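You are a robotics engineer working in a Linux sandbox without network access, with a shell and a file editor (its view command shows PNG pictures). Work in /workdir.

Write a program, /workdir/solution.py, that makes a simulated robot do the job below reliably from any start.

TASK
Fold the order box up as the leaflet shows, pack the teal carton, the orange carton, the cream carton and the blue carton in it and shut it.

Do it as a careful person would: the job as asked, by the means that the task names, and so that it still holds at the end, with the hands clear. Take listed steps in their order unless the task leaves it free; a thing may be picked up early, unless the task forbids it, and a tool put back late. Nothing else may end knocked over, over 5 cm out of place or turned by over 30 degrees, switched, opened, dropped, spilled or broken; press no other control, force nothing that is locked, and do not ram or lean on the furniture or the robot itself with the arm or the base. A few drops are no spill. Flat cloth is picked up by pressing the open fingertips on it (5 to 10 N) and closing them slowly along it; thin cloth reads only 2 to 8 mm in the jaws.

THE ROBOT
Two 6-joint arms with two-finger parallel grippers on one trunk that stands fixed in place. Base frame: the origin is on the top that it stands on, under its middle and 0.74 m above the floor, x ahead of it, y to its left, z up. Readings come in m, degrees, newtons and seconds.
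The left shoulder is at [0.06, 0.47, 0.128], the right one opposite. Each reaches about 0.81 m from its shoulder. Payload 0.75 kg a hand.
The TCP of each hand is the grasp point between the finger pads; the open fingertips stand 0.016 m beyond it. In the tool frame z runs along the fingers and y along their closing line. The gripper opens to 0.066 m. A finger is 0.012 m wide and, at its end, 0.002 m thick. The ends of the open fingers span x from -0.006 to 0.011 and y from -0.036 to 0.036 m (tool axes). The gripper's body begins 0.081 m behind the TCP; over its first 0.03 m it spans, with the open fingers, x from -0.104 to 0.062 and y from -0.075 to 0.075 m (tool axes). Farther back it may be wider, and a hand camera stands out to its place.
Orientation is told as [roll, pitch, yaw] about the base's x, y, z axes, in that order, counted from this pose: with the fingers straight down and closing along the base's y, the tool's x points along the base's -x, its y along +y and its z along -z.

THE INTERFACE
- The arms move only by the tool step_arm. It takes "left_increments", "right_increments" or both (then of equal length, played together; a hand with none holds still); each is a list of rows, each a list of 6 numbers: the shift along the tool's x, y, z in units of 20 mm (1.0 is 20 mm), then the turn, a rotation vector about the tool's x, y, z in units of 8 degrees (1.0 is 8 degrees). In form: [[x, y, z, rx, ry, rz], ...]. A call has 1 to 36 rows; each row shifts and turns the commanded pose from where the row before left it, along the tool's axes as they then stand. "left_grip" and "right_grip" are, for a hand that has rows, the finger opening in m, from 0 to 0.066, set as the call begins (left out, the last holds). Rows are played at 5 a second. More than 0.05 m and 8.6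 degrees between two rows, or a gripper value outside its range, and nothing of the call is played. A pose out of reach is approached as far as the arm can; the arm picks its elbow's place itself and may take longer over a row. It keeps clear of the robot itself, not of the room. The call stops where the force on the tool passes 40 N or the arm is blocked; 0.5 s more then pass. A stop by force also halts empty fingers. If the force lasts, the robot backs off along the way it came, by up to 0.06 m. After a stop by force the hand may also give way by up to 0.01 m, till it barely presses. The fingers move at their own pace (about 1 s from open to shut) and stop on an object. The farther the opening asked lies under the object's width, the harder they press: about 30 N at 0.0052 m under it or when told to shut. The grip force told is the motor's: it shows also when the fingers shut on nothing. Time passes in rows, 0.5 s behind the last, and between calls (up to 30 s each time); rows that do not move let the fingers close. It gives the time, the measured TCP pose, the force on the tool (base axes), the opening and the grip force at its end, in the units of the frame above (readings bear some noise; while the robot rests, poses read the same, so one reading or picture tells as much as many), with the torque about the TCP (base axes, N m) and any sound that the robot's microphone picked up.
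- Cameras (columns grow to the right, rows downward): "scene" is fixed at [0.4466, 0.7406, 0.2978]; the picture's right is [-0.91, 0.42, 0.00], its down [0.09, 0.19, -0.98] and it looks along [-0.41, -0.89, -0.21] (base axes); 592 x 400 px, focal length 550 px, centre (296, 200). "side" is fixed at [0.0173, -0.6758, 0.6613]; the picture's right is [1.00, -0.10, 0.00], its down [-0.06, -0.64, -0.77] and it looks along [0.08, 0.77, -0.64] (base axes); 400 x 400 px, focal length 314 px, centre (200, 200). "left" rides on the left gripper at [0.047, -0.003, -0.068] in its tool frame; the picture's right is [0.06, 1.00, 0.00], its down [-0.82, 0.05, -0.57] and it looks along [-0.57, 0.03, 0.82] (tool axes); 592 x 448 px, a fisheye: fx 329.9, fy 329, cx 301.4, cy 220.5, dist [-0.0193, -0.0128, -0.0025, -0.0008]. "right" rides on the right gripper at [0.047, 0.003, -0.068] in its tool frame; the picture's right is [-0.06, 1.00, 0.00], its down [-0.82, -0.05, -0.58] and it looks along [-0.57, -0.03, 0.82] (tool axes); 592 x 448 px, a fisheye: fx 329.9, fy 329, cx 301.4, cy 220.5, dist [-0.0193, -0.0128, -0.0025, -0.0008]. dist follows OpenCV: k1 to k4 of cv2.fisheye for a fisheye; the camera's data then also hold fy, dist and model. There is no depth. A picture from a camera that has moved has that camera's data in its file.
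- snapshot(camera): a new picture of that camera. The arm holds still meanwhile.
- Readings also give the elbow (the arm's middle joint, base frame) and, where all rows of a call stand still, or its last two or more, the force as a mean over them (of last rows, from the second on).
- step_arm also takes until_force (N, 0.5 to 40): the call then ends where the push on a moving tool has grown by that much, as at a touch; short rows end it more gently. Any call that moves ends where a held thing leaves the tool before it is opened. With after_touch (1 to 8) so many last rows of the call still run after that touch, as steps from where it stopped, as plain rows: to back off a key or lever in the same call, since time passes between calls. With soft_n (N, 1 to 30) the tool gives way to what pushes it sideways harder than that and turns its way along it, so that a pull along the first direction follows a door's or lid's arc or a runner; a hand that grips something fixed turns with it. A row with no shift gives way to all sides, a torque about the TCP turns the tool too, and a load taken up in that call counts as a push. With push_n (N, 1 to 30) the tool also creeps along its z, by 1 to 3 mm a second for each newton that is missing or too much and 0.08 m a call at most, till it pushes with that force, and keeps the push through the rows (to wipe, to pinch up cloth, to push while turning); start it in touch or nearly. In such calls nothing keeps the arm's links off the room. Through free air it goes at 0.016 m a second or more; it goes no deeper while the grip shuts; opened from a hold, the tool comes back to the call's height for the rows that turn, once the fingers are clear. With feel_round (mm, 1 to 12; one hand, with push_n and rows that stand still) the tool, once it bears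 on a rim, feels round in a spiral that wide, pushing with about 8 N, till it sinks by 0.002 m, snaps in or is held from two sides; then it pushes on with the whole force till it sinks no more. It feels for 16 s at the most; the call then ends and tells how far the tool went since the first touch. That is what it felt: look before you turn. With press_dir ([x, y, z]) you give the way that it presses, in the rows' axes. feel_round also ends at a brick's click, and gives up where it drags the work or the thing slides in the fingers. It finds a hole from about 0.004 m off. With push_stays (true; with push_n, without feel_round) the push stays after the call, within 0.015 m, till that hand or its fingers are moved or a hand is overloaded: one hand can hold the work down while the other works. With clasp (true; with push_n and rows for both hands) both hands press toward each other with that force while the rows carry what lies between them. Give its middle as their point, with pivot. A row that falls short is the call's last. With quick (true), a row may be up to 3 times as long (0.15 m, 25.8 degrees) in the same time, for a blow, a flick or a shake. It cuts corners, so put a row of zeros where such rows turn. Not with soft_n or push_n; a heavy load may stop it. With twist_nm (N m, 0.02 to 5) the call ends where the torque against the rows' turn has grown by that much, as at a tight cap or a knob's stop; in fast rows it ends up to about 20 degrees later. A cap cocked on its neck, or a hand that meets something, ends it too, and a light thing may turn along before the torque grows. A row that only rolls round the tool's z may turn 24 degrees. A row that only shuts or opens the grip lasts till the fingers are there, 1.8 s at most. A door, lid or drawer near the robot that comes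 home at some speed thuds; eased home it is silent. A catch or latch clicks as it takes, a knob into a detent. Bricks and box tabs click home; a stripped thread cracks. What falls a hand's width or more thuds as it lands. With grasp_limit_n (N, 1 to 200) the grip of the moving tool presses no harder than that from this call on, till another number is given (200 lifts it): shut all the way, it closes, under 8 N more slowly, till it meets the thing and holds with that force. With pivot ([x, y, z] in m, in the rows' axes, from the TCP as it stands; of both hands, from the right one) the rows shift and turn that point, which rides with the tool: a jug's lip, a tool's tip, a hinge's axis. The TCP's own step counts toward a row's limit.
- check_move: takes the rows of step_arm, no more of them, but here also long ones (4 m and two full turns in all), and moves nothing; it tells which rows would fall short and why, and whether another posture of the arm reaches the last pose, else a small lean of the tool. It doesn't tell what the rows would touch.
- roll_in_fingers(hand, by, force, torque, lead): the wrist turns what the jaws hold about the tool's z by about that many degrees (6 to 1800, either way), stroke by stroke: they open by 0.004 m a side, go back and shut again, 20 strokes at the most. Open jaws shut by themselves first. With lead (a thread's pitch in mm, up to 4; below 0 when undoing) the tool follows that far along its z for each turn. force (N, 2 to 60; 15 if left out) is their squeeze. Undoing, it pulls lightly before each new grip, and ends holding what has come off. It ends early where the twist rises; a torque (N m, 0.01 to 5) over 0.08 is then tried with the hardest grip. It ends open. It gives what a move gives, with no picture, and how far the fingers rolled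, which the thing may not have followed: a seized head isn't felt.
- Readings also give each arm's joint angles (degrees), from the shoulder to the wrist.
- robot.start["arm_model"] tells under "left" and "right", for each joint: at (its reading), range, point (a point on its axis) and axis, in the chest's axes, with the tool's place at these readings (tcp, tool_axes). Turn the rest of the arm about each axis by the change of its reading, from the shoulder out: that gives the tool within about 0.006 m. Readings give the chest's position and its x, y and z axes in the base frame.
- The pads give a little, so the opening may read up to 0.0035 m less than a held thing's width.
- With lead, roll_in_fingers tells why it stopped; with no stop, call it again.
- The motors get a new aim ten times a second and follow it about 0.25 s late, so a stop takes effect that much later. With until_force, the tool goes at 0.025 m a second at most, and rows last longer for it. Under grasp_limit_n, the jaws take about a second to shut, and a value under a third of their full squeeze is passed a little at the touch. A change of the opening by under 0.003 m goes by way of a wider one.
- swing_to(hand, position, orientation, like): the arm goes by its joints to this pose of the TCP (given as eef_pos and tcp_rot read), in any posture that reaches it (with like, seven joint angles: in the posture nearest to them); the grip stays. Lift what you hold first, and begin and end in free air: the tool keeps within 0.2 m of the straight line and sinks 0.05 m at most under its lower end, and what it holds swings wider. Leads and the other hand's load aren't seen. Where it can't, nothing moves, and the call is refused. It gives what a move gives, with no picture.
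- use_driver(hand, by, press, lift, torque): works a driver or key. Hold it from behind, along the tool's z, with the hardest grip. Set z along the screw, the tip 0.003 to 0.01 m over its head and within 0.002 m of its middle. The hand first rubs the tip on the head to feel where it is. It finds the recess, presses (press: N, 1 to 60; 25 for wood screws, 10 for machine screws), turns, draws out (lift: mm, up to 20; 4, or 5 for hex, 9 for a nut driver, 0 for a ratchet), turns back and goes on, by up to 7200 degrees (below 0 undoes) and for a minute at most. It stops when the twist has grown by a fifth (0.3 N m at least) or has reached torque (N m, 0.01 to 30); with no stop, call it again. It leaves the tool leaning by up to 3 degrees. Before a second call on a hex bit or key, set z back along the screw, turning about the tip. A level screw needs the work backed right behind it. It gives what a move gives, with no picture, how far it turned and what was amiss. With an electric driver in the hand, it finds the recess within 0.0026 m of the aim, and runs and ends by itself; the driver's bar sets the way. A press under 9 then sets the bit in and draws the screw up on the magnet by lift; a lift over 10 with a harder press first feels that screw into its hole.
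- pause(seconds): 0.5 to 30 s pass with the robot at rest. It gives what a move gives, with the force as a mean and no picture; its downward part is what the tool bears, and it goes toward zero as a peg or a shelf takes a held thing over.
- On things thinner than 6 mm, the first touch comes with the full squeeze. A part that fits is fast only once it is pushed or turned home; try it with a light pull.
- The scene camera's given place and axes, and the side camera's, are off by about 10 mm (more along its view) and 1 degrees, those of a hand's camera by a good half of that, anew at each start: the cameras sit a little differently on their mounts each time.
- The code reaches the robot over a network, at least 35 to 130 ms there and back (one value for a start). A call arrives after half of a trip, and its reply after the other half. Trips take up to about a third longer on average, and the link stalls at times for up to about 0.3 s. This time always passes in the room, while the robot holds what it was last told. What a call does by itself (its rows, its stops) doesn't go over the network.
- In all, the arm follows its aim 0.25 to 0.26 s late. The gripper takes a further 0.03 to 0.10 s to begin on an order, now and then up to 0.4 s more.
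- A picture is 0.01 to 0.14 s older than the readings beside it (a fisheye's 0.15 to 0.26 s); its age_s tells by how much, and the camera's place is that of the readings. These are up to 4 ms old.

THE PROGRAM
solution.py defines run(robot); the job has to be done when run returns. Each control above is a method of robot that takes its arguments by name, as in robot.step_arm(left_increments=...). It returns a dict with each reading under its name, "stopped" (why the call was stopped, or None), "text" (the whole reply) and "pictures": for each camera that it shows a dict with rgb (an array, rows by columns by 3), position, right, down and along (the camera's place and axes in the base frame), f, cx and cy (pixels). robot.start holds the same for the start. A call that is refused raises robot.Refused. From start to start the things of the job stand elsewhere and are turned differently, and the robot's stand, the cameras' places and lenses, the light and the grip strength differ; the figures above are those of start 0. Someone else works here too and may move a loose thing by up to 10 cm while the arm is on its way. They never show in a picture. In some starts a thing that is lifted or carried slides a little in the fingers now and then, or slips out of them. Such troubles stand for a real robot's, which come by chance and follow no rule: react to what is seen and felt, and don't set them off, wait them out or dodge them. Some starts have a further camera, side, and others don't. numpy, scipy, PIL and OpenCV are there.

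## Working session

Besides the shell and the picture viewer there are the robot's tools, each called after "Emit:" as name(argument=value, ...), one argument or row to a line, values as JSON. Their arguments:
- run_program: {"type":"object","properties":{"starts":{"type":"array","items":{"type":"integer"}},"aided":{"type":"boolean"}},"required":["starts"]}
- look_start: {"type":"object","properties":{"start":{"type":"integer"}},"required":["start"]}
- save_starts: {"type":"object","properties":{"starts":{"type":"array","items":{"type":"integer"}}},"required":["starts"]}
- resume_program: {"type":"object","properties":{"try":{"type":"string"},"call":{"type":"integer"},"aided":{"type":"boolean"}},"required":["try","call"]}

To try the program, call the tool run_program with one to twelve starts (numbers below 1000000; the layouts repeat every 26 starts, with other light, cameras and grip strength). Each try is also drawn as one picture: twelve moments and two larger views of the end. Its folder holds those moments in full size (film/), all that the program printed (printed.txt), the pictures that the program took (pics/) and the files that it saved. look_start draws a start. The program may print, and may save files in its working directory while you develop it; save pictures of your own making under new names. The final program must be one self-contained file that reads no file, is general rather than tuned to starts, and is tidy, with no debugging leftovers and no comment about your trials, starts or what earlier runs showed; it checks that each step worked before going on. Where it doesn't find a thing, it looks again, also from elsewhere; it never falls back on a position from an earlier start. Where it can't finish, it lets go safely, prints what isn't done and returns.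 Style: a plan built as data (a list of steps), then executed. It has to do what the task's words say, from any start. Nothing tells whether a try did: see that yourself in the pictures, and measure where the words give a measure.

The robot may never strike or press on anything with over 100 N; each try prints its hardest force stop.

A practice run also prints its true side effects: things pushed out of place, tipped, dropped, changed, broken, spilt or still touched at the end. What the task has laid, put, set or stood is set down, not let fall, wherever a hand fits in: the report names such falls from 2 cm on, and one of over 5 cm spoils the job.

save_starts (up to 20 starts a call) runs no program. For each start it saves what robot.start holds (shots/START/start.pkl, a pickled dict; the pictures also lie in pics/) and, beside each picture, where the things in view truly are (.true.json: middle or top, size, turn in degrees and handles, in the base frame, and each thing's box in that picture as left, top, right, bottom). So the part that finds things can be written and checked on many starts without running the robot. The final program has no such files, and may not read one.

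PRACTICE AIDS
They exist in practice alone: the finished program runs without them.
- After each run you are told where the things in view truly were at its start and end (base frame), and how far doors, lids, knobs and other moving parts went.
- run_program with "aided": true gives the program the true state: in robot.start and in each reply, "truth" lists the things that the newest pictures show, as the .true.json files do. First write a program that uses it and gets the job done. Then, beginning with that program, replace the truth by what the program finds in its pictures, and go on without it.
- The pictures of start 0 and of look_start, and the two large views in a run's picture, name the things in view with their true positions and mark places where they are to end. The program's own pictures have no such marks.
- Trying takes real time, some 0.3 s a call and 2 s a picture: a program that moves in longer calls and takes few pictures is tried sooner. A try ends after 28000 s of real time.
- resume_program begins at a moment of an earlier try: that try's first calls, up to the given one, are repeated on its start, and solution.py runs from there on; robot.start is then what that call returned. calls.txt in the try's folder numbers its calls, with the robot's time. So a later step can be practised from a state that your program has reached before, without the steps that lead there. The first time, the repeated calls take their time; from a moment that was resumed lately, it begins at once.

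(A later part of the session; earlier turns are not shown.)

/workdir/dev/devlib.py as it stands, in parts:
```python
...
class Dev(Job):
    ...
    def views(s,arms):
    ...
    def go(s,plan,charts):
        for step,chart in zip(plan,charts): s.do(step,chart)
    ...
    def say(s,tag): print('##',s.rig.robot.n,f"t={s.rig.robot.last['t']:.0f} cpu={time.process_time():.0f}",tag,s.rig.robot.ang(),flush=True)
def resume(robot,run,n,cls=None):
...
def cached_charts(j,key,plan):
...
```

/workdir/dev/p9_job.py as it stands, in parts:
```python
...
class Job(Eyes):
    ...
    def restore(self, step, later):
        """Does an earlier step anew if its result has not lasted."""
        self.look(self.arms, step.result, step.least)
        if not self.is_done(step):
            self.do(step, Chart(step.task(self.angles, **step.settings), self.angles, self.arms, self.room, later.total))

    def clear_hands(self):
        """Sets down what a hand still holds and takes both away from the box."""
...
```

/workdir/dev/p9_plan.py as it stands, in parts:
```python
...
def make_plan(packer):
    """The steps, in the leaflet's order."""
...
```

```bash
cd /workdir; cat dev/p9_job.py dev/p9_plan.py
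```

```text
# ---------------------------------------------------------------- the job

class Job(Eyes):
    """The steps of the job."""

    def go_over(self, reach):
        """Brings a hand to where its reach begins and makes sure that the box is still there."""
        self.travel(reach.arm, self.box @ reach.poses[0], reach.q[0], np.vstack(reach.points))
        expected = self.box
        self.glance(reach.arm)
        if np.any(np.greater(expected.gap(self.box), (0.014, 6))):
            raise Moved("the box is not where it was")

    def hold_down(self, reach, newtons):
        """Presses the shut fingers on the box; returns their pose."""
        self.go_over(reach)
        if reach.arm.width > 0.03:
            self.move({reach.arm: reach.poses[:1] * 2}, grip={reach.arm: 0.0})
        height = self.land(reach.arm, reach.poses[1:2], grip={reach.arm: 0.0})
        if height > 0.007:
            raise Trouble("the holding hand has come down on something else")
        pose = reach.poses[1].shifted(UP * height).pressing(newtons)
        self.move({reach.arm: [pose]})
        self.holder = reach.arm
        return pose

    def clamp(self, reach):
        """Grips a side."""
        arm, pose = reach.arm, reach.poses[1]
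        self.go_over(reach)
        self.move({arm: [reach.poses[0]] * 2 + [pose.shifted(UP * 0.002)]}, grip={arm: 0.03}, pace=0.012)
        self.move({arm: [pose.shifted(UP * 0.002)] * 5}, grip={arm: 0.0})
        self.holder = arm

    def bring(self, chart):
        """Moves the box till the hands can get at it for a task; returns their reaches."""
        for count in range(14):
            cell, room = cell_of(self.box), chart.task.room_at(self.arms, self.box, self.room)
            route = [] if cramp_cost(room) + chart.later[cell] <= chart.moving[cell] + chart.effort * MOVE_COST else chart.route(self.box)
            if route and np.all(np.less(self.box.gap(route[-1]), np.multiply((0.003, 1.2), count + 1))):  # as near as it gets
                if room <= TIGHT:
                    chart.avoid(route[-1], 0)
                    continue
                route = []
            place = route[-1] if route else self.box
            try:
                reaches = self.choose(chart.task, place)
            except Trouble:
                print('   no room at', place.p * 1e3, place.yaw)
                chart.avoid(place, 0)
                continue
            if not route:
                return reaches
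            self.shift(route)
        raise Trouble("there is no place with room for the hands")

    def shift(self, route):
        """Takes the box along stations, as far as one hold on it reaches."""
        print('   shift',np.round(self.box.p[:2]*1e3),round(self.box.yaw),'->',np.round(route[-1].p[:2]*1e3),round(route[-1].yaw),len(route))
        way = [self.box] + route
        for _ in range(2):
            way[1:-1] = [a.toward(c, 0.5).toward(b, 0.34) for a, b, c in zip(way, way[1:], way[2:])]
        motions = [self.box.inv() @ place for place in way[1:]]
        while True:
            try:
                work, *helps = self.choose(moving_task(self.angles, motions[::-2][::-1]))
                break
            except Trouble:
                if len(motions) == 1:
                    raise
                motions = motions[:len(motions) * 2 // 3]
        if helps:
            self.slide([work, *helps], motions)
        else:
            self.clamp(work)
            self.move({work.arm: [motion @ work.poses[1].shifted(UP * 0.002) for motion in motions]}, pace=0.018, swing=7)
        self.place_box(self.box @ motions[-1])
        self.let_go()
        self.look(self.arms if helps else [work.arm])

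    def slide(self, reaches, motions):
        """Both hands press on the flat blank and take it along; the one that has farther to go presses harder."""
        ways = [motions[-1] @ reach.poses[1].p - reach.poses[1].p for reach in reaches]
        lengths = np.linalg.norm(ways, axis=1)
        paths = {}
        for reach, way, length in zip(reaches, ways, lengths):
            pose = self.hold_down(reach, 5 + 7 * length / lengths.max())
            pull = 9 * way / max(length, 0.01) * length / lengths.max()
            paths[reach.arm] = [(motion @ pose).pushing(pose.push + pull) for motion in motions]
        self.move(paths, pace=0.012, swing=4)
        self.lift(reaches[0].arm)

    def rear_tip(self, work):
        """Where the rear fingertip is, in the crease frame."""
        return (self.box @ work.frame).inv() @ (work.arm.tip @ [0, -np.sign(work.spin) * work.arm.width / 2, 0])

    def prise(self, work, lifting=6.0, squeeze=11.5):
        """Presses a finger pad against a flat panel's edge and lifts it by friction, till the crease gives.

        The jaws, closing with a limited force, keep the pad pressed on however the arms give way."""
        arm, length, rise = work.arm, work.length, min(0.58 * work.length, 0.036)

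        def at(x, z, push=(0, 0)):
            return prising(work.frame, work.spin, x - length, z, push).shifted(UP * table)

        table = 0.0
        self.land(arm, [at(-0.005, 0.001)], grip={arm: PRISE_WIDTH})
        table, push = self.rear_tip(work)[2], 1.2 * squeeze
        self.move({arm: [at(-0.005 * (1 - k), 0, (push * k, -3 - 0.3 * push * k)) for k in (0.33, 0.67, 1)]})
        o = f'prise z0={table*1e3:.1f} g{arm.squeeze}'
        for _ in range(3):
            if arm.squeeze > 0.45 * squeeze or push > 21:
                break
            push += min(7, 2.6 * (0.55 * squeeze - arm.squeeze))
            self.move({arm: [at(0, 0, (push, -3 - 0.25 * push))]}); o += f' g{arm.squeeze}'
        o += f' N{push:.0f} at{(self.rear_tip(work)+[length,0,0])*1e3} z{((self.box @ work.frame).inv() @ arm.tip).R[:,2]}'
        arc = [at(length - np.sqrt(length ** 2 - z ** 2), z, (push, lifting * min(1, z / 0.008) - push * z / length))
               for z in np.linspace(0, rise, 9)[1:]]
        self.move({arm: [self.box.inv() @ arm.goal] * 4 + arc}, pace=0.008, wait=2, grip={arm: 0.0}, grasp_limit_n=squeeze)
        o += f' -> g{arm.squeeze} w{arm.width*1e3:.0f} at{self.rear_tip(work)*1e3} {self.rig.robot.ang()}'
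        self.move({arm: [at(0, rise), at(-0.003, 0.06), work.poses[0]]}, pace=0.015, grip={arm: min(arm.width + 0.005, OPEN)}, grasp_limit_n=200)
        print(o)

    def prise_up(self, name, work, hold, **style):
        self.hold_down(hold, 23)
        self.go_over(work)
        for _ in range(4):
            if edge_height(name, self.angles) < 0.0045:
                self.prise(work, **style)
                self.glance(work.arm, [name] if "side" in name else ["front", "top", "inner"])
        if edge_height(name, self.angles) < 0.0045:
            raise Trouble(f"the {name} does not come up")

    @staticmethod
    def scooping(work, x, z, push=(0, 0)):
        return work.frame @ rear_finger(x, z, work.lean, work.spin, SCOOP_WIDTH, push, work.skew)

    def scoop(self, work, onward, clear=0.005):
        """Gets the rear finger under a prised panel and goes on through places of the crease frame."""
        length, clear = work.length, clear + abs(work.skew) / 12000
        table = self.land(work.arm, [self.scooping(work, -length - 0.012, 0.035), self.scooping(work, -length - clear, 0.0015)],
                          grip={work.arm: SCOOP_WIDTH}, swing=7.7)
        report(self.rig, f'land {table*1e3:.1f}', self.box, [work.arm])
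        under = [(x - length, z + max(table, -0.0015)) for x, z in ((-0.004, 0.003), (-0.001, 0.004), (0.002, 0.005), (0.005, 0.006))]
        self.move({work.arm: [self.scooping(work, *place) for place in under + onward]}, pace=0.012)
        report(self.rig, 'top', self.box)

    def carry_over(self, work, top, seconds, inset, first):
        """Folds a panel far past upright and holds it there, so that it springs back to about upright."""
        arm, length = work.arm, work.length

        def place(angle, newtons=4.5):
            radius = length - np.interp(angle, [20, 55, 120, 145], [inset, 0.011, 0.011, 0.008])
            return *on_arc(angle, radius, np.interp(angle, [10, 50], [0.005, 0.002])), arc_force(angle, 0, newtons)

        first([place(angle) for angle in np.linspace(0.85 / length, top - 12, 16)])
        for angle, newtons in ((top - 6, 5), (top, 6), (top, 10), (top, 15), (top, 20)):
            x, _, z = self.rear_tip(work)
            print('   over', newtons, np.degrees(np.arctan2(z - CARD / 2, -x)) + 6, np.hypot(x, z), arm.force, self.rig.robot.ang())
            if np.degrees(np.arctan2(z - CARD / 2, -x)) + 6 > top - 3:
                break
            if np.linalg.norm(arm.force) > 27:
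                self.rig.pause(2)
            self.move({arm: [self.scooping(work, *place(angle, newtons))]}, wait=2)
        self.rig.pause(seconds)
        report(self.rig, 'held', self.box)
        back = [place(angle, 0) for angle in np.linspace(top, 60, 7)]
        self.move({arm: [self.scooping(work, *place) for place in back + [(-length, 0.045), (-length, 0.08)]]})

    def fold_side(self, work, hold, name, top, seconds):
        self.prise_up(name, work, hold)
        self.carry_over(work, top, seconds, 0.006, lambda places: self.scoop(work, places))

    def fold_flap(self, work, hold, name, top, seconds):
        """Lets the lid hover till a finger is under the flap's edge, then presses it down on the table."""
        self.go_over(hold)
        pose = hold.poses[1]
        pose = pose.shifted(UP * self.land(hold.arm, [pose], grip={hold.arm: 0.0}))
        report(self.rig, 'lid down', self.box, [hold.arm])
        self.move({hold.arm: [pose.shifted(UP * 0.012)]})
        self.holder, self.angles["floor"] = hold.arm, self.angles["back"]
        self.go_over(work)
        self.scoop(work, [(0.011 - work.length, 0.006)], clear=0.01)

        def led(x, z, push, lift, more):
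            """The arm is soft: where it lags, it is led higher and pushes harder."""
            return self.scooping(work, x, z + lift, np.add(push, (more, 0)))

        def first(places):
            self.move({hold.arm: [pose.shifted(UP * 0.006).pressing(4), pose.pressing(12), pose.pressing(22)],
                       work.arm: [self.scooping(work, *places[0])]}, wait=1)
            report(self.rig, 'pressed', self.box)
            lift, more, done = 0.0, 0.0, 1
            for _ in range(10):
                self.move({work.arm: [led(*place, lift, more) for place in places[done:done + 2]]}, pace=0.012)
                behind, below = np.subtract(places[done + 1][:2], self.rear_tip(work)[::2])
                report(self.rig, f'first {lift*1e3:.0f},{more:.0f},{behind*1e3:.0f}', self.box)
                lift, more = np.clip(lift + 0.8 * (below - 0.001), 0, 0.009), np.clip(more + 900 * (behind - 0.002), 0, 10)
                done += 2 * (behind < 0.005)
                if done > 11:
                    break
            fading = np.linspace(0.7, 0, len(places) - done)
            self.move({work.arm: [led(*place, lift * k, more * k) for place, k in zip(places[done:], fading)]}, pace=0.012)

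        self.carry_over(work, top, seconds, 0.011, first)

    def fold_ear(self, work, hold, name, top):
        arm, side = work.arm, PANELS[name][0]
        self.hold_down(hold, 14)
        self.go_over(work)

        def at(angle, upright=88.0):
            return astride(**work.grip, angles={name: angle, side: upright})

        start = max(self.angles[name], 0)
        first = Pose(at(self.angles[name], self.angles[side]).p, at(start, self.angles[side]).R)
        self.move({arm: [first.shifted(UP * 0.03), first.shifted(UP * 0.03), first]}, grip={arm: 0.04}, pace=0.01)
        self.move({arm: [first] * 2 + [at(angle) for angle in np.linspace(start, top, 23)]}, grip={arm: 0.001}, pace=0.008, swing=7.7)
        report(self.rig, 'ear', self.box)
        lag = (arm.goal.p - arm.tip.p) @ self.box.R * [1, 1, 0]
        if np.linalg.norm(lag) > 0.004:
            self.move({arm: [at(top).shifted(0.7 * lag)]})
            report(self.rig, 'ear+', self.box)
        self.rig.pause(2)
        self.move({arm: [at(angle) for angle in np.linspace(top, 86, 12)[1:]]}, swing=7.7)
        self.move({arm: [at(86), at(86), at(86).shifted(UP * 0.045)]}, grip={arm: 0.025}, pace=0.015)

    def bend_front(self, work, hold):
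        """Bends the inner wall over, pressed on the table so that the narrow top panel stays flat, and lifts the front wall by it."""
        arm = work.arm

        def fork(front, bend, push=(0, 0)):
            return inner_wall_fork(work.spin, front, bend).pushing((0, *push))

        self.prise_up("inner", work, hold, lifting=4.0)
        self.scoop(work, [(-0.089, 0.014, (0, 2)), (-0.081, 0.026, (1, 2)), (-0.076, 0.029, (2, 2)), (-0.061, 0.013, (3, 0))])
        self.move({arm: [fork(5, 45)]}, grip={arm: 0.001}, pace=0.007, wait=2)
        report(self.rig, 'fork', self.box)
        self.move({arm: [fork(0, bend, (0, -15)) for bend in np.linspace(52, 90, 6)]}, swing=7.7)
        report(self.rig, 'half', self.box)
        self.move({arm: [fork(0, bend, (0, -15)) for bend in np.linspace(90, work.bend, 7)[1:]]}, swing=7.7)
        report(self.rig, 'bent', self.box)
        self.rig.pause(4)
        self.move({arm: [fork(front, 112 - front, arc_force(front, 0, 5)) for front in (3, 12, 25, 45, 60)]}, pace=0.008, wait=2)
        report(self.rig, 'lifted', self.box)
        last = fork(28, 62)
        self.move({arm: [fork(44, 58), last]}, swing=7.7)
        self.move({arm: [last, last, last.shifted(-0.06 * last.R[:, 2])]}, grip={arm: 0.04}, pace=0.015)

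    def roll_front(self, work, hold, press):
        """Pushes the front wall up, rolls the inner wall over and holds it there while the other hand presses it home."""
        arm, clicks = work.arm, self.rig.clicks
        self.hold_down(hold, 20)
        self.go_over(work)
        found = max(self.angles["front"], 18)
        stages = [(found, 0.064, 0.006), (found, 0.04, 0.005)] + [
            (angle, 0.039 + angle / 18000, 0.002, 5) for angle in np.linspace(found, 90, 9)[1:]]
        path = [lifting_front(work.u, work.spin, *stage) for stage in stages]
        self.move({arm: [path[0].shifted(UP * 0.04)] * 2 + path[:2]}, grip={arm: OPEN}, pace=0.012)
        report(self.rig, 'under', self.box, [arm])
        self.move({arm: path[2:]}, pace=0.012)
        report(self.rig, 'up', self.box, [arm])
        sink, opening = 0.0, OPEN
        for height, lean, width in ROLL:
            pose = rolling(work.u, work.spin, height, lean, width)
            self.move({arm: [pose.shifted(-UP * sink)]}, grip={arm: width} if width < opening else {}, pace=0.007)
            report(self.rig, f'roll {height, lean, width}', self.box, [arm])
            if lean > 20 and arm.tip.p[2] > pose.p[2] + 0.007:  # the fingertip is stuck in the crease
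                self.move({arm: [pose.shifted(by) for by in ([0, -0.005, 0.003], [0, -0.004, -0.002], [0, 0, -0.002])]}, pace=0.007)
                report(self.rig, f'unstuck', self.box, [arm])
< truncated lines 273-293 >
... pinch to let the inner wall slide."""
        arm = self.holder
        self.travel(press.arm, self.box @ press.poses[0], press.q[0])
        self.glance(press.arm, ["top", "inner"])
        landed = press.poses[1].shifted(UP * (self.land(press.arm, press.poses[1:]) - 0.002))
        low = home.shifted(UP * -0.002).pressing(6)
        report(self.rig, 'landed', self.box)
        for aside in (0, -0.0025, 0.002, -0.0045):
            top = landed.shifted([0, aside, 0])
            if aside:
                self.move({press.arm: [top.shifted(UP * 0.005)], arm: [home, home.pressing(-12), home]}, grip={arm: 0.0}, grasp_limit_n=16)
            self.move({press.arm: [top.pressing(27)], arm: [low]}, wait=1)
            report(self.rig, 'press', self.box)
            for limit in (10, 6):
                self.move({arm: [low] * 3}, grip={arm: 0.0}, grasp_limit_n=limit)
                report(self.rig, f'limit {limit}', self.box)
            if self.rig.clicks == clicks:
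                self.rig.pause(3)
            if self.rig.clicks == clicks and arm.squeeze > 10:  # stalled jaws ease only when told to open
                self.move({arm: [low] * 3}, grip={arm: arm.width + 0.0003})
                report(self.rig, 'limit x', self.box)
            if self.rig.clicks > clicks:
                break
        self.move({arm: [home] * 8, press.arm: [top.shifted(UP * -0.001).pressing(28)]}, grip={arm: 0.055}, grasp_limit_n=200)
        report(self.rig, 'open', self.box)
        self.rig.pause(4)
        self.move({press.arm: [top, top.shifted(UP * 0.06)], arm: [home, home.shifted(UP * 0.07)]})
        self.holder = None

    def crease_back(self, work, hold, top):
        """Tips the box against the held back wall; once it stands again, the back wall and the lid slope up."""
        arm, rest = work.arm, 0.6 * (top - 14)
        self.hold_down(hold, 20)
        self.go_over(work)
        self.clamp(work)
        self.holder, grip = hold.arm, work.poses[1].shifted(UP * 0.002)
        self.move({arm: [(tipping(angle) @ grip).pushing((0, 2, 2)) for angle in np.linspace(0, top, 8)[1:]]}, pace=0.012, wait=1)
        report(self.rig, 'tip 2', self.box)
        self.rig.pause(2)
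        last = tipping(rest) @ grip
        self.move({arm: [tipping((top + rest) / 2) @ grip, last]}, pace=0.012)
        report(self.rig, 'back', self.box)
        self.move({arm: [last] * 3 + [last.shifted(-0.05 * last.R[:, 2])]}, grip={arm: 0.03}, pace=0.015, grasp_limit_n=200)

    def raise_lid(self, work, hold):
        arm = work.arm
        self.hold_down(hold, 16)
        self.go_over(work)
        arc = [lid_push(*stage, *work.style) for a, b in zip(RAISING, RAISING[1:]) for stage in np.linspace(a, b, 4, endpoint=False)]
        self.move({arm: work.poses[:1] * 3 + arc + work.poses[-1:]}, grip={arm: OPEN}, pace=0.018)
        report(self.rig, 'raised', self.box)
        self.rig.pause(3)
        last = lid_push(62, 0, *work.style)
        self.move({arm: arc[:5:-1] + [last, last.shifted(-0.06 * last.R[:, 2])]}, pace=0.025)

    def pack(self, _, name, **__):
        expected = self.find_carton(name)
        work, = self.choose(carton_task(self.angles, name, {other: self.box.inv() @ pose for other, pose in self.cartons.items()}))
        arm, above = work.arm, self.box @ work.poses[0]
        self.travel(arm, above, work.q[0], np.vstack(work.points))
        self.open_wide(arm)
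        carton = self.find_carton(name, arm)
        if np.any(np.greater(expected.gap(carton), (0.012, 10))):
            raise Moved(f"the {name} carton is not where it was")
        if arm.goal.gap(above)[0] > 0.01:
            self.travel(arm, above, work.q[0], np.vstack(work.points))
        self.taking = carton @ work.held
        self.rig.move({arm: [self.taking.shifted(UP * 0.04), self.taking]}, grip={arm: work.opening}, pace=0.015)
        report(self.rig, 'down', self.box, [arm])
        del self.cartons[name]
        if arm.tip.p[2] > self.taking.p[2] + 0.006:
            raise Moved(f"the fingers have come down on something at the {name} carton")
        self.rig.move({arm: [self.taking] * 5}, grip={arm: 0.0}, grasp_limit_n=18)
        report(self.rig, 'grip', self.box, [arm])
        if abs(arm.width + 0.001 - CARTONS[name][1]) > 0.005:
            raise Moved(f"the fingers have missed the {name} carton")
        corners = np.array(list(itertools.product(np.linspace(-0.5, 0.5, 4), (-0.5, 0, 0.5), (0, 1)))) * CARTONS[name]
        arm.load = (self.taking.inv() @ carton) @ corners
        setting = work.poses[3] @ Pose(-(arm.tip.inv() @ self.taking.p) * [1, 0, 1])
        self.lift(arm, 0.06)
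        self.travel(arm, self.box @ work.poses[2], work.q[2], np.vstack(work.points))
        self.glance(arm)
        inward = [0, -0.3 * PLACES[name].p[1], 0]
        self.move({arm: [setting.shifted(UP * z + inward) for z in (0.065, 0.028)] + [setting.shifted(UP * 0.026)]}, pace=0.015, wait=1)
        self.put_down(arm, (self.box @ setting).shifted((arm.goal.p - arm.tip.p) * [0.7, 0.7, 0]))
        self.cartons[name] = self.box @ PLACES[name]
        self.find_carton(name, arm)

    def put_down(self, arm, pose):
        self.rig.move({arm: [pose.shifted(UP * z) for z in (0.016, 0.008, 0.003, -0.001)]}, pace=0.015)
        report(self.rig, 'set', self.box, [arm])
        arm.load = arm.load[:0]
        self.rig.move({arm: [pose] * 3 + [pose.shifted(UP * z) for z in (0.02, 0.07)]},
                      grip={arm: min(arm.width + 0.008, OPEN)}, grasp_limit_n=200, pace=0.015)

    def shut(self, work, stop):
        """Pushes the lid over, tucks its flap in with the flank of the other hand, and presses it down till it is level."""
        arm, off = work.arm, dict.fromkeys(self.arms, 0.0)

        def lid(angle, newtons=4):
            return closing(90, angle, *work.style).pressing(newtons).shifted(UP * off[arm])

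        def tuck(v, z, overhang, newtons=0):
            return tucking(v, z, overhang, *stop.style, newtons).shifted(UP * off[stop.arm])

        def lower(angle, stride, most):
            """Presses the lid down to an angle, unless the hand's lag shows that something is in the way."""
            height, pose = closing(90, angle, *work.style).p[2], self.box.inv() @ arm.goal
            while arm.tip.p[2] > height and arm.tip.p[2] - arm.goal.p[2] < most:
                pose = pose.shifted(-np.clip(arm.tip.p[2] - height, 0.0015, stride) * UP)
                self.move({arm: [pose]}, wait=1)
                report(self.rig, f'push {(arm.tip.p[2] - height)*1e3:.1f}', self.box)
            return arm.tip.p[2] < height + 0.001

        self.go_over(stop)
        self.move({stop.arm: [stop.poses[1].shifted([0, -0.012, 0.012]), stop.poses[1]]}, grip={stop.arm: 0.0}, pace=0.012)
        self.holder = stop.arm
        self.travel(arm, self.box @ work.poses[0], work.q[0], np.vstack(work.points))
        bent = max(self.angles["lid"] - 9, 0)
        rising = [closing(back, bent, *work.style) for back in np.linspace(self.angles["back"] - 14, 90, 7)]
        self.move({arm: [work.poses[1], *rising]}, grip={arm: 0.0}, pace=0.015)
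        report(self.rig, 'push', self.box)
        self.move({arm: [lid(angle, angle / 14) for angle in np.linspace(bent, 56, 6)[1:]]}, pace=0.012)
        report(self.rig, 'push', self.box)
        self.move({stop.arm: [tuck(*TUCKING[0]).shifted(UP * 0.008), tuck(*TUCKING[0])]})
        off = {each: each.goal.p[2] - each.tip.p[2] for each in off}
        report(self.rig, 'ready', self.box)
        self.move({arm: [lid(64)], stop.arm: [tuck(*TUCKING[0])]}, pace=0.008)
        report(self.rig, 'ready', self.box)
        self.move({stop.arm: [tuck(*TUCKING[1], 1), tuck(*TUCKING[2], 3)]}, pace=0.008)
        report(self.rig, 'tuck', self.box)
        v, z, overhang = TUCKING[-1]
        for deeper in (0, 0.0025, 0.005):
            self.move({arm: [lid(64)], stop.arm: [tuck(v + deeper, z, overhang, 4)]}, pace=0.008, wait=1)
            report(self.rig, 'tuck', self.box)
            self.move({arm: [lid(69, 6), lid(75, 7)]}, pace=0.005, wait=1)
            report(self.rig, 'tuck', self.box)
            if lower(78, 0.004, 0.009):
                break
        else:
            raise Trouble("the flap does not go in")
        self.move({arm: [lid(80, 5)], stop.arm: [tuck(v - 0.04, z + 0.004, overhang)]}, pace=0.008)
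        report(self.rig, 'out', self.box)
        self.move({arm: [lid(86, 5)]}, pace=0.005, wait=1)
        report(self.rig, 'push', self.box)
        lower(90, 0.003, 0.005)
        self.rig.pause(3)
        self.move({arm: [lid(90, 0).shifted(UP * 0.015), lid(90, 0).shifted([0, 0.06, 0.09])], stop.arm: [stop.poses[0]]})
        self.holder = None

    def recover(self, step):
        """Takes the hands off the box, puts a carton back where it was taken, and looks how things stand."""
        self.holder, self.angles["floor"] = None, 0.0
        stuck = sorted(self.arms, key=lambda arm: arm.goal.push[2], reverse=True)
        for _ in range(2):
            stuck = [arm for arm in stuck if not self.withdraw(arm)]
        if stuck:
            raise Trouble(f"the {stuck[0].name} hand does not come free")
        for arm in self.arms:
            if len(arm.load):
                above = self.taking.shifted(UP * 0.06)
                self.travel(arm, above, arm.joints_along(above)[0])
                self.put_down(arm, self.taking)
        self.look(self.arms, step.result, step.least)

    def is_done(self, step):
        name = step.settings.get("name")
        if name in CARTONS:
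            return self.is_packed(name)
        if step.action == "roll_front" and not self.rig.clicks:
            return False
        return all(sum(self.angles[name] for name in names.split(" + ")) >= least for names, least in step.least.items())

    def do(self, step, chart):
        """Does a step and checks it. After a failure it is tried again, then also with the box at another place."""
        failures, self.room.barred = 0, []
        for _ in range(10):
            try:
                getattr(self, step.action)(*self.bring(chart), **step.settings)
                self.angles.update(step.result, floor=0.0)
                if self.holder:
                    self.let_go()
                if step.result:
                    self.look(self.arms, step.result, step.least)
                failures += 1
            except Trouble as trouble:
                print(f"{step.words}: {trouble}")
                if isinstance(trouble, Barred):
                    self.room.barred += [(reach.arm, self.box @ reach.poses[1]) for reach in self.chosen]
                self.recover(step)
                failures += not isinstance(trouble, Moved)
            self.say(step.words)
            for earlier in step.keeps:
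                self.restore(earlier, chart)
            if self.is_done(step):
                return
            if failures >= 2 and self.angles["lid"] < 25:
                chart.avoid(self.box, 1)
            if failures >= 6:
                break
        raise Trouble("it does not work")

    def restore(self, step, later):
        """Does an earlier step anew if its result has not lasted."""
        self.look(self.arms, step.result, step.least)
        if not self.is_done(step):
            self.do(step, Chart(step.task(self.angles, **step.settings), self.angles, self.arms, self.room, later.total))

    def clear_hands(self):
        """Sets down what a hand still holds and takes both away from the box."""
        self.holder = None
        for arm in self.arms:
            with contextlib.suppress(Trouble):
                if len(arm.load):
                    self.put_down(arm, arm.tip.shifted(UP * (0.01 - arm.tip.p[2])))
                self.withdraw(arm)
        for arm in self.arms * 2 if self.room else ():
            with contextlib.suppress(Trouble):
                self.park(arm)


# ---------------------------------------------------------------- the plan

# A step has a name, a task that tells how the hands can do it, an action with its settings, the angles that it leaves, the least
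# that will do, and the earlier steps whose results it may upset.
Step = collections.namedtuple("Step", "words task action settings result least keeps", defaults=[()])


def make_plan(packer):
    """The steps, in the leaflet's order."""
    plan = [Step(f"fold the {side} side up", side_task, "fold_side", dict(name=f"{side} side", top=152, seconds=8),
                 {f"{side} side": 90, f"{side} front ear": -32, f"{side} back ear": -32}, {f"{side} side": 84})
            for side in ("left", "right")]
    plan += [Step(f"turn the {ear} in", ear_task, "fold_ear", dict(name=ear, top=160), {ear: 86}, {ear: 76})
             for ear in ("right front ear", "right back ear", "left back ear", "left front ear")]
    back_ears = plan[-3:-1]
    plan += [Step("bend the front wall up", bend_task, "bend_front", {}, roll_state(25, 60), {"front": 15, "top + inner": 45}),
             Step("roll the inner wall into its slots", roll_task, "roll_front", {},
                  {**roll_state(90, 180), "left side": 90, "right side": 90}, {"front": 80, "top + inner": 150}, back_ears)]
    plan += [Step("crease the back wall", tipping_task, "crease_back", dict(top=33), {"back": 11}, {"back": 7}, [*back_ears, plan[-1]])]
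    plan += [Step(f"fold the {name} up", flap_task, "fold_flap", dict(name=name, top=top, seconds=seconds), {name: rest}, {name: least})
             for name, top, seconds, rest, least in (("flap", 116, 1, 60, 48), ("left wing", 160, 6, 90, 82), ("right wing", 160, 6, 90, 82))]
    plan += [Step("raise the lid", raising_task, "raise_lid", {}, {"back": 48, "lid": 6}, {"back": 30})]
    plan += [Step(f"pack the {name} carton", packing_task, "pack", dict(name=name, hands=[packer]), {}, {}) for name in CARTONS]
    plan += [Step("shut the lid", shut_task, "shut", {}, {"back": 90, "lid": 90, "flap": 88}, {"back": 80, "back + lid": 175})]
    return plan


def make_charts(plan, angles, arms, room):
    """A chart for each step, worked out from the last one back."""
    befores, charts, later = [], [], np.zeros([len(axis) for axis in STATIONS])
    for step in plan:
        befores.append(angles)
        angles = {**angles, **step.result}
    for step, before in zip(plan[::-1], befores[::-1]):
        same = step.task is packing_task and step is not plan[-2]
        charts.insert(0, charts[0] if same else Chart(step.task(before, **step.settings), before, arms, room, later))
        later = charts[0].total
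    return charts


def run(robot):
    job, plan = Job(robot), None
    try:
        job.survey()
        plan = make_plan(job.packer)
        for step, chart in zip(list(plan), make_charts(plan, job.angles, job.arms, job.room)):
            job.do(step, chart)
            plan.remove(step)
    except Trouble as trouble:
        print(f"Stopped: {trouble}. Not done: {', '.join(step.words for step in plan) if plan else 'the whole job'}.")
    job.clear_hands()
```

```bash
cd /workdir; cat dev/devlib.py; cat dev/dev_solution.py
```

```text
import glob,pickle,time,sys,os
for _f in sorted(glob.glob('/workdir/dev/p[0-9]*_*.py')): exec(compile(open(_f).read(),_f,'exec'))
np.set_printoptions(precision=2,suppress=True,linewidth=200)
class Spy:
    """wraps robot: counts calls, keeps truth"""
    def __init__(s,robot,n=0):
        s.robot=robot;s.start=robot.start;s.Refused=robot.Refused;s.n=n;s.truth={};s.take(robot.start);s.last=robot.start
    def take(s,r):
        s.fresh=set()
        for t in r.get('truth') or []: n=t['name'].replace('order box ','');s.truth[n]=t;s.fresh.add(n)
    def __getattr__(s,name):
        def f(**k):
            r=getattr(s.robot,name)(**k);s.n+=1
            if name!='check_move': s.take(r)
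            if name not in('snapshot','check_move'): s.last=r
            x=[l for l in r['text'].split('\n') if not l.startswith(('left_','right_','t:','chest','left joints','right joints','stops so far','taken'))]
            if x and name!='check_move': print('  !!',s.n,x)
            return r
        return f
    def box(s):
        t=s.truth['order box'];return on_table(t['centre'][0],t['centre'][1],t['yaw'])
    def ang(s):
        t=s.truth.get('order box')
        if not t: return ''
        return f"box {t['centre']} {t['yaw']} t{t['tilt']} "+' '.join(''.join(w[0] for w in n.split())+f"={t['now']:.0f}"+('' if n in s.fresh else '?') for n,t in s.truth.items() if abs(t.get('now',0))>.7)
def report(rig,tag,box=None,arms=None):
    o=[]
    for a in arms or rig.arms.values():
        B=(box or Pose([0,0,0])).inv()
        o.append(f"{a.name[0]} at{np.round((B@a.tip.p)*1e3).astype(int)} e{np.round(B.R@(a.tip.p-a.goal.p)*1e3,1)} F{np.round(B.R@a.force).astype(int)} w{a.width*1e3:.1f} g{a.squeeze:.1f}")
    print(rig.robot.n,tag,' | '.join(o),rig.robot.ang())
def dump(rig,extra=None):
    pickle.dump(({n:a.__dict__ for n,a in rig.arms.items()},extra,rig.robot.truth),open(f'state{rig.robot.n}.pkl','wb'));print('STATE',rig.robot.n)
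def load(robot,run,n):
    d,extra,truth=pickle.load(open(glob.glob(f'/workdir/runs/{run}*/state{n}.pkl')[0],'rb'))
    rig=Rig.__new__(Rig);rig.robot=Spy(robot,n);rig.robot.truth={**truth,**rig.robot.truth};rig.arms={};rig.clicks=0
    for k,v in d.items(): a=Arm.__new__(Arm);a.__dict__.update(v);rig.arms[k]=a
    return rig,extra

def room_for(layout,tray=None,leaf=None):
    if layout=='B': t=Pose([.12,-.23,0],rot_z(-90));leaf=Pose([leaf or .46,0,0],rot_y(30));table=(-.07,1)
    else: t=Pose([.135,.195,0],rot_z(90));leaf=Pose([leaf or -.19,0,0],rot_z(180)@rot_y(30));table=(-1,.30)
    if tray: t=on_table(*tray['centre'][:2],tray['yaw'])
    return Room([(t,np.array([-.087,-.102,0]),np.array([.087,.102,.024])),(leaf,np.array([0,-.4,0]),np.array([.2,.4,.33]))],table)
def true_angles(R):
    o={}
    for n,t in R.truth.items():
        k={'front wall':'front','wall top':'top','inner wall':'inner','back wall':'back','lid flap':'flap'}.get(n,n.replace('lid ',''))
        if k in PANELS and 'now' in t and n in R.fresh: o[k]=t['now']
    return o
class Dev(Job):
    pics=True;off=None;step='';tag={}
    def views(s,arms):
        R=s.rig.robot;pic=s.rig.picture;K=[]
        def picture(c): p=pic(c);K.append((p,R.n,dict(R.truth),R.fresh));return p
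        s.rig.picture=picture
        try: V=Job.views(s,arms)
        finally: del s.rig.picture
        for a,(p,n,T,fresh) in zip(arms,K):
            pickle.dump(dict(pic=p,arm=dict(a.__dict__),other=dict(s.other(a).__dict__),box=s.box,angles=dict(s.angles),cartons=dict(s.cartons),truth=T,fresh=fresh,off=s.off,step=s.step,group=K[0][1],**s.tag),open(f'v{n}.pkl','wb'))
        if len(K)>1: R.fresh=K[0][3]|K[1][3]
        return V
    def take_over(s,fit,match):
        Job.take_over(s,fit,match);R=s.rig.robot
        if not R.truth or not s.off: return
        e=(s.off@R.box()).inv()@s.box;T=true_angles(R)
        print(f"   see{R.n} {s.tag.get('kind')} sh{match.share:.2f} am{match.amount:.0f} e({e.p[0]*1e3:.1f},{e.p[1]*1e3:.1f},{e.yaw:.1f})",*(f'{k}:{s.angles[k]:.0f}/{t:.0f}' for k,t in T.items() if not(k in('top','inner') and s.angles['top']==90) and abs(s.angles[k]-t)>(2.5 if k in s.tag.get('loose',()) else 6)))
    def glance(s,arm,loose=()):
        s.tag=dict(kind='glance',loose=list(loose));Job.glance(s,arm,loose)
    def look(s,arms,loose=(),wanted=None):
        s.tag=dict(kind='look',loose=list(loose),wanted=wanted,call=s.rig.robot.n);Job.look(s,arms,loose,wanted)
    def find_room(s,views):
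        R=s.rig.robot;T=R.truth;s.tag={}
        if T: s.off=s.box@R.box().inv();print('   off',s.off.p*1e3,s.off.yaw)
        Job.find_room(s,views)
        if T: print('   tray e',((s.off@on_table(*T['picking tray']['centre'][:2],T['picking tray']['yaw'])).inv()@s.room.tray).p*1e3)
    def do(s,step,chart):
        s.step=step.words
        try: Job.do(s,step,chart)
        finally: s.save()
    def find_carton(s,name,arm=None):
        s.tag=dict(kind='carton',carton=name,expected=s.cartons.get(name));p=Job.find_carton(s,name,arm);t=s.rig.robot.truth.get(name+' carton')
        if t:
            e=(s.off@Pose(np.subtract(t['centre'],[0,0,CARTONS[name][2]/2]),rot_z(t['yaw']))).inv()@p
            print('   carton',name,t['centre'],t['yaw'],t['tilt'],'e',e.p*1e3,round(wrap(e.yaw,180)),'in box',s.box.inv()@p.p*1e3,round(wrap(p.yaw-s.box.yaw)))
        return p
    def choose(s,task,box=None):
        def d(x): p=x.poses[1];return f'{x.arm.name[0]} c{x.cost*1e3:.0f} {np.round(p.p*1e3).astype(int)} z{np.round(p.R[:,2],1)} x{np.round(p.R[:,0],1)} q5 {np.degrees(np.abs(x.q[:,4]).min()):.0f}'
        r=Job.choose(s,task,box)
        if box in(None,s.box): print(f'   use room {r[0].room*1e3:.0f}',' || '.join(d(x) for x in r if x))
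        return r
    def go(s,plan,charts):
        for step,chart in zip(plan,charts): s.do(step,chart)
    def save(s): dump(s.rig,{k:v for k,v in s.__dict__.items() if k not in('rig','arms','room','holder','kept','chosen')}|dict(roomspec=(s.room.blocks,s.room.table)))
    def say(s,tag): print('##',s.rig.robot.n,f"t={s.rig.robot.last['t']:.0f} cpu={time.process_time():.0f}",tag,s.rig.robot.ang(),flush=True)
def resume(robot,run,n,cls=None):
    rig,extra=load(robot,run,n);j=(cls or Dev).__new__(cls or Dev);j.rig=rig;j.arms=list(rig.arms.values())
    for a in j.arms: a.shoulder=a.chain(np.zeros(6))[2][1];a.load=np.zeros((0,3))
    j.holder=None;j.cartons={};j.kept={};j.chosen=[]
    if isinstance(extra,dict):
        j.__dict__.update(extra)
        if 'roomspec' in extra: j.room=Room(*extra['roomspec'])
    else: j.box=extra;j.off=extra@rig.robot.box().inv();j.angles=dict.fromkeys(PANELS,0.)
    return j
def cached_charts(j,key,plan):
    import hashlib
    h=hashlib.md5(''.join(open(f).read() for f in sorted(glob.glob('/workdir/dev/p[56]_*.py'))).encode()+repr([(s.task.__name__,s.settings.get('top'),s.settings.get('place'),s.result) for s in plan]).encode()).hexdigest()[:8]
    f=f'/workdir/tmp/charts_{key}_{h}.pkl'
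    if os.path.exists(f): return pickle.load(open(f,'rb'))
    c=make_charts(plan,dict.fromkeys(PANELS,0.),j.arms,j.room)
    try: pickle.dump(c,open(f,'wb'))
    except OSError: pass
    return c

LOG=[]
_take=Rig.take
def _logged(rig,reply):
    r=_take(rig,reply)
    if isinstance(rig.robot,Spy):
        LOG.append((rig.robot.n,{n:dict(q=a.q.copy(),qc=a.q_command.copy(),way=a.way.copy(),F=a.force,M=reply[n+'_moment'],w=a.width,g=a.squeeze,push=a.goal.push,e=a.tip.p-a.goal.p) for n,a in rig.arms.items()}))
        if len(LOG)%10==0: pickle.dump(LOG,open('log.pkl','wb'))
    return r
Rig.take=_logged

def dev_run(robot,cls=None,stop=None):
    j=(cls or Dev)(Spy(robot))
    try:
        j.survey();j.say('survey');j.save()
        for a in j.arms: print('  ',np.degrees(a.errors[:6]),a.errors[6:9]*1e3,np.degrees(a.errors[9:12]),a.errors[24:]*1e3)
        if stop==0: return
        plan=make_plan(j.packer);charts=make_charts(plan,dict(j.angles),j.arms,j.room)
        itinerary(j,plan,charts)
        j.go(plan[:stop],charts)
    except Trouble as e: print('GAVE UP',e)
    finally: pickle.dump(LOG,open('log.pkl','wb'))
    j.clear_hands();j.rig.pause(5);j.views(j.arms);j.say('END');print(' '*2500+'.')
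def itinerary(j,plan,charts):
    box=j.box;o=[]
    for st,c in zip(plan,charts):
        cell=cell_of(box)
        if c.there[cell]>c.total[cell]:
            r=c.route(box);box=r[-1];o.append(f'\n   ->({box.p[0]*100:.0f},{box.p[1]*100:.0f},{box.yaw:.0f})n{len(r)} toll{max(c.toll[cell_of(b)] for b in r):.0f}/{c.toll[cell]:.0f}')
        o.append(''.join(w[0] for w in st.words.replace('the ','').split())+f':{c.task.room_at(j.arms,box,j.room)*1e3:.0f}')
    print(f'total {charts[0].total[cell_of(j.box)]:.0f}',*o)
def go_on(robot,run,n,first,last=None,cls=None):
    j=resume(robot,run,n,cls);plan=make_plan(j.packer);charts=cached_charts(j,run,plan)
    itinerary(j,plan[first:],charts[first:])
    try: j.go(plan[first:last],charts[first:last])
    except Trouble as e: print('GAVE UP',e)
    finally: pickle.dump(LOG,open('log.pkl','wb'))
    return j
import sys; sys.path.insert(0,'/workdir/dev')
import devlib
def run(robot):
    devlib.dev_run(robot)
```

```bash
cd /workdir; sed -n 270,296p dev/p9_job.py; ls runs/064_start15 | head -50; grep -n "^##" runs/064_start15/printed.txt | cut -c1-220 | head -30
```

```text
            if lean > 20 and arm.tip.p[2] > pose.p[2] + 0.007:  # the fingertip is stuck in the crease
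                self.move({arm: [pose.shifted(by) for by in ([0, -0.005, 0.003], [0, -0.004, -0.002], [0, 0, -0.002])]}, pace=0.007)
                report(self.rig, f'unstuck', self.box, [arm])
            if arm.squeeze > np.interp(lean, [10, 25, 50], [40, 9, 3.5]) or arm.width > width + 0.01:
                raise Trouble("the fingers have caught the inner wall's edge")
            deeper = 0.7 * (arm.tip.p[2] - pose.p[2] - 0.003) if arm.force[2] < 22 else -0.004
            sink, opening = np.clip(sink + deeper, 0, 0.016), width
        home = pose.shifted([0, -0.0682 - pose.p[1], 0]).pressing(0)
        self.move({arm: [home.shifted(-UP * sink).pressing(6)] * 4}, grip={arm: 0.0})
        report(self.rig, 'home', self.box)
        for newtons in (-12, 8, -16, 8, -20, 4, -24, 0, -27, 0, -27):
            if arm.width > 0.0105:
                self.move({arm: [home.pressing(newtons)] * 2 + [home]})
                report(self.rig, f'wiggle {newtons}', self.box)
        if not 0.006 < arm.width < 0.012:
            raise Trouble("the inner wall does not come up to the ears")
        self.move({arm: [home]}, grip={arm: 0.0}, grasp_limit_n=16)
        self.angles.update({"front": 90, "top": 60, "inner": 120, "left side": 90, "right side": 90})
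        self.let_go()
        self.holder = arm
        self.press_home(press, home, clicks)

    def press_home(self, press, home, clicks):
        """Presses on the rolled wall till its tabs click, while the holding hand eases its pinch to let the inner wall slide."""
        arm = self.holder
        self.travel(press.arm, self.box @ press.poses[0], press.q[0])
        self.glance(press.arm, ["top", "inner"])
calls.txt
film
film.png
log.pkl
pics
printed.txt
solution.py
state105.pkl
state133.pkl
state152.pkl
state171.pkl
state188.pkl
state215.pkl
state261.pkl
state34.pkl
state521.pkl
state551.pkl
state580.pkl
state608.pkl
state633.pkl
state652.pkl
state672.pkl
state691.pkl
state710.pkl
state79.pkl
state791.pkl
v10.pkl
v104.pkl
v105.pkl
v109.pkl
v116.pkl
v119.pkl
v124.pkl
v13.pkl
v132.pkl
v133.pkl
v138.pkl
v14.pkl
v143.pkl
v151.pkl
v152.pkl
v156.pkl
v162.pkl
v17.pkl
v170.pkl
v171.pkl
v174.pkl
v179.pkl
v18.pkl
v187.pkl
6:## 34 t=40 cpu=13 survey box [0.189, 0.057, 0.002] -104.0 t0 
33:## 79 t=146 cpu=157 fold the left side up box [0.166, 0.041, 0.002] -91.0 t0 lbe=-32 ls=92 lfe=-32
48:## 105 t=202 cpu=160 fold the right side up box [0.166, 0.043, 0.002] -90.0 t0 lbe=-32 ls=92 lfe=-32 rbe=-26 rs=90 rfe=-26
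61:## 133 t=251 cpu=161 turn the right front ear in box [0.244, 0.022, 0.002] 10.0 t0 lbe=-32 ls=91 lfe=-32 rbe=-26 rs=88 rfe=87
69:## 152 t=286 cpu=163 turn the right back ear in box [0.244, 0.021, 0.002] 10.0 t0 lbe=-32 ls=91 lfe=-32 rbe=86 rs=89 rfe=87
77:## 171 t=322 cpu=166 turn the left back ear in box [0.244, 0.021, 0.002] 10.0 t0 lbe=86 ls=88 lfe=-32? rbe=86 rs=89 rfe=87
85:## 188 t=350 cpu=167 turn the left front ear in box [0.239, 0.02, 0.002] 9.0 t0 lbe=86 ls=88 lfe=87 rbe=86? rs=89? rfe=87?
100:## 215 t=403 cpu=169 bend the front wall up box [0.243, 0.026, 0.002] 9.0 t0 lbe=86 ls=88 lfe=88 rbe=63 rs=88 fw=31 wt=3 iw=53 rfe=88
128:## 261 t=472 cpu=180 roll the inner wall into its slots box [0.242, 0.026, 0.002] 9.0 t0 lbe=86? ls=89? lfe=90 rbe=63 rs=89? fw=89 wt=88 iw=91? rfe=90?
147:## 303 t=534 cpu=183 crease the back wall box [0.36, -0.084, 0.002] 58.0 t0 lbe=86 ls=90 lfe=90 rbe=65 rs=89? fw=90? wt=80? iw=99? rfe=90?
160:## 335 t=578 cpu=185 crease the back wall box [0.356, -0.086, 0.002] 56.0 t0 lbe=86 ls=90 lfe=90 rlw=1 rbe=67 rs=88? fw=90? wt=79 iw=100? rfe=90?
179:## 383 t=642 cpu=189 crease the back wall box [0.319, -0.102, 0.002] 49.0 t0 lbe=86 ls=91 lfe=90 rlw=1 rbe=69 rs=88? fw=90? wt=76 iw=102 rfe=90?
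197:## 425 t=698 cpu=192 crease the back wall box [0.343, -0.099, 0.002] 19.0 t0 lbe=86? ls=91 lfe=90 rbe=72? rs=88? fw=90 wt=72 iw=106 rfe=90?
216:## 473 t=763 cpu=196 crease the back wall box [0.357, -0.079, 0.002] 38.0 t0 lbe=86? ls=91 lfe=90 rbe=76 rs=88? fw=90? wt=72 iw=107? bw=4 rfe=90?
235:## 521 t=827 cpu=200 crease the back wall box [0.359, -0.041, 0.002] 68.0 t0 lbe=86 ls=91 lfe=89? rbe=80 rs=88 fw=52? wt=47? iw=69? bw=8 rfe=87?
256:## 551 t=869 cpu=203 fold the flap up box [0.36, -0.043, 0.002] 67.0 t0 lbe=86 ls=91 lfe=89? rbe=80 rs=88 fw=52? wt=47? iw=69 bw=9 rfe=87? lf=59
276:## 580 t=915 cpu=205 fold the left wing up box [0.361, -0.04, 0.002] 67.0 t0 lbe=86 ls=91 llw=90 lfe=89? rlw=1 rbe=80 rs=87 fw=52? wt=47? iw=69? bw=10 rfe=87? lf=59
297:## 608 t=957 cpu=206 fold the right wing up box [0.361, -0.046, 0.002] 67.0 t0 lbe=86 ls=91 llw=90 lfe=89? rlw=92 rbe=80 rs=87 fw=52? wt=47? iw=69 bw=10 rfe=87? lf=59
306:## 633 t=1003 cpu=210 raise the lid box [0.365, -0.049, 0.002] 68.0 t0 lbe=89 ls=90 llw=90 lfe=89? rlw=92 rbe=84 rs=88 fw=49? wt=48? iw=72? bw=43 rfe=87? l=8 lf=59
317:## 652 t=1030 cpu=213 pack the teal carton box [0.365, -0.048, 0.002] 68.0 t0 lbe=89 ls=90 llw=90? lfe=89 rlw=92? rbe=84 rs=88 fw=49 wt=48 iw=72 bw=43 rfe=87 l=8? lf=59?
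328:## 672 t=1058 cpu=216 pack the orange carton box [0.365, -0.048, 0.002] 68.0 t0 lbe=89 ls=90 llw=90? lfe=89 rlw=92? rbe=84 rs=88 fw=49 wt=48 iw=72 bw=43 rfe=87 l=8? lf=59?
339:## 691 t=1085 cpu=219 pack the cream carton box [0.365, -0.048, 0.002] 68.0 t0 lbe=89 ls=90 llw=90? lfe=89? rlw=92 rbe=84 rs=88 fw=49? wt=48? iw=72 bw=43 rfe=87 l=8 lf=59
350:## 710 t=1111 cpu=221 pack the blue carton box [0.365, -0.048, 0.002] 68.0 t0 lbe=89 ls=90 llw=90 lfe=89 rlw=92? rbe=84 rs=88? fw=49 wt=48 iw=72 bw=43 rfe=87? l=8 lf=59?
379:## 760 t=1227 cpu=354 shut the lid box [0.352, -0.046, 0.002] 68.0 t0 lbe=89 ls=91 llw=90 lfe=88? rlw=91 rbe=87 rs=90 fw=42? wt=50? iw=75? bw=50 rfe=87? l=47 lf=48
397:## 791 t=1310 cpu=378 shut the lid box [0.346, -0.044, 0.002] 68.0 t0 lbe=90 ls=91 llw=89 lfe=88 rlw=89 rbe=90 rs=91 fw=41? wt=49? iw=73? bw=87 rfe=87? l=93 lf=79?
399:## 801 t=1342 cpu=378 END box [0.346, -0.044, 0.002] 68.0 t0 lbe=90 ls=91 llw=89 lfe=88 rlw=89? rbe=90 rs=91? fw=41? wt=49 iw=73 bw=87? rfe=87? l=93 lf=79
```

```bash
cd /workdir; cat > solution.py <<'EOF'
import sys; sys.path.insert(0,'/workdir/dev')
from devlib import *
def run(robot):
    j=resume(robot,'064_start15',261);plan=make_plan(j.packer);charts=cached_charts(j,'064_start15',plan)
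    try:
        for e in plan[7].keeps: j.restore(e,charts[7])
        j.go(plan[8:10],charts[8:10])
    except Trouble as e: print('GAVE UP',e)
    j.clear_hands();j.views(j.arms);j.say('END')
EOF
```

```text
(no output)
```

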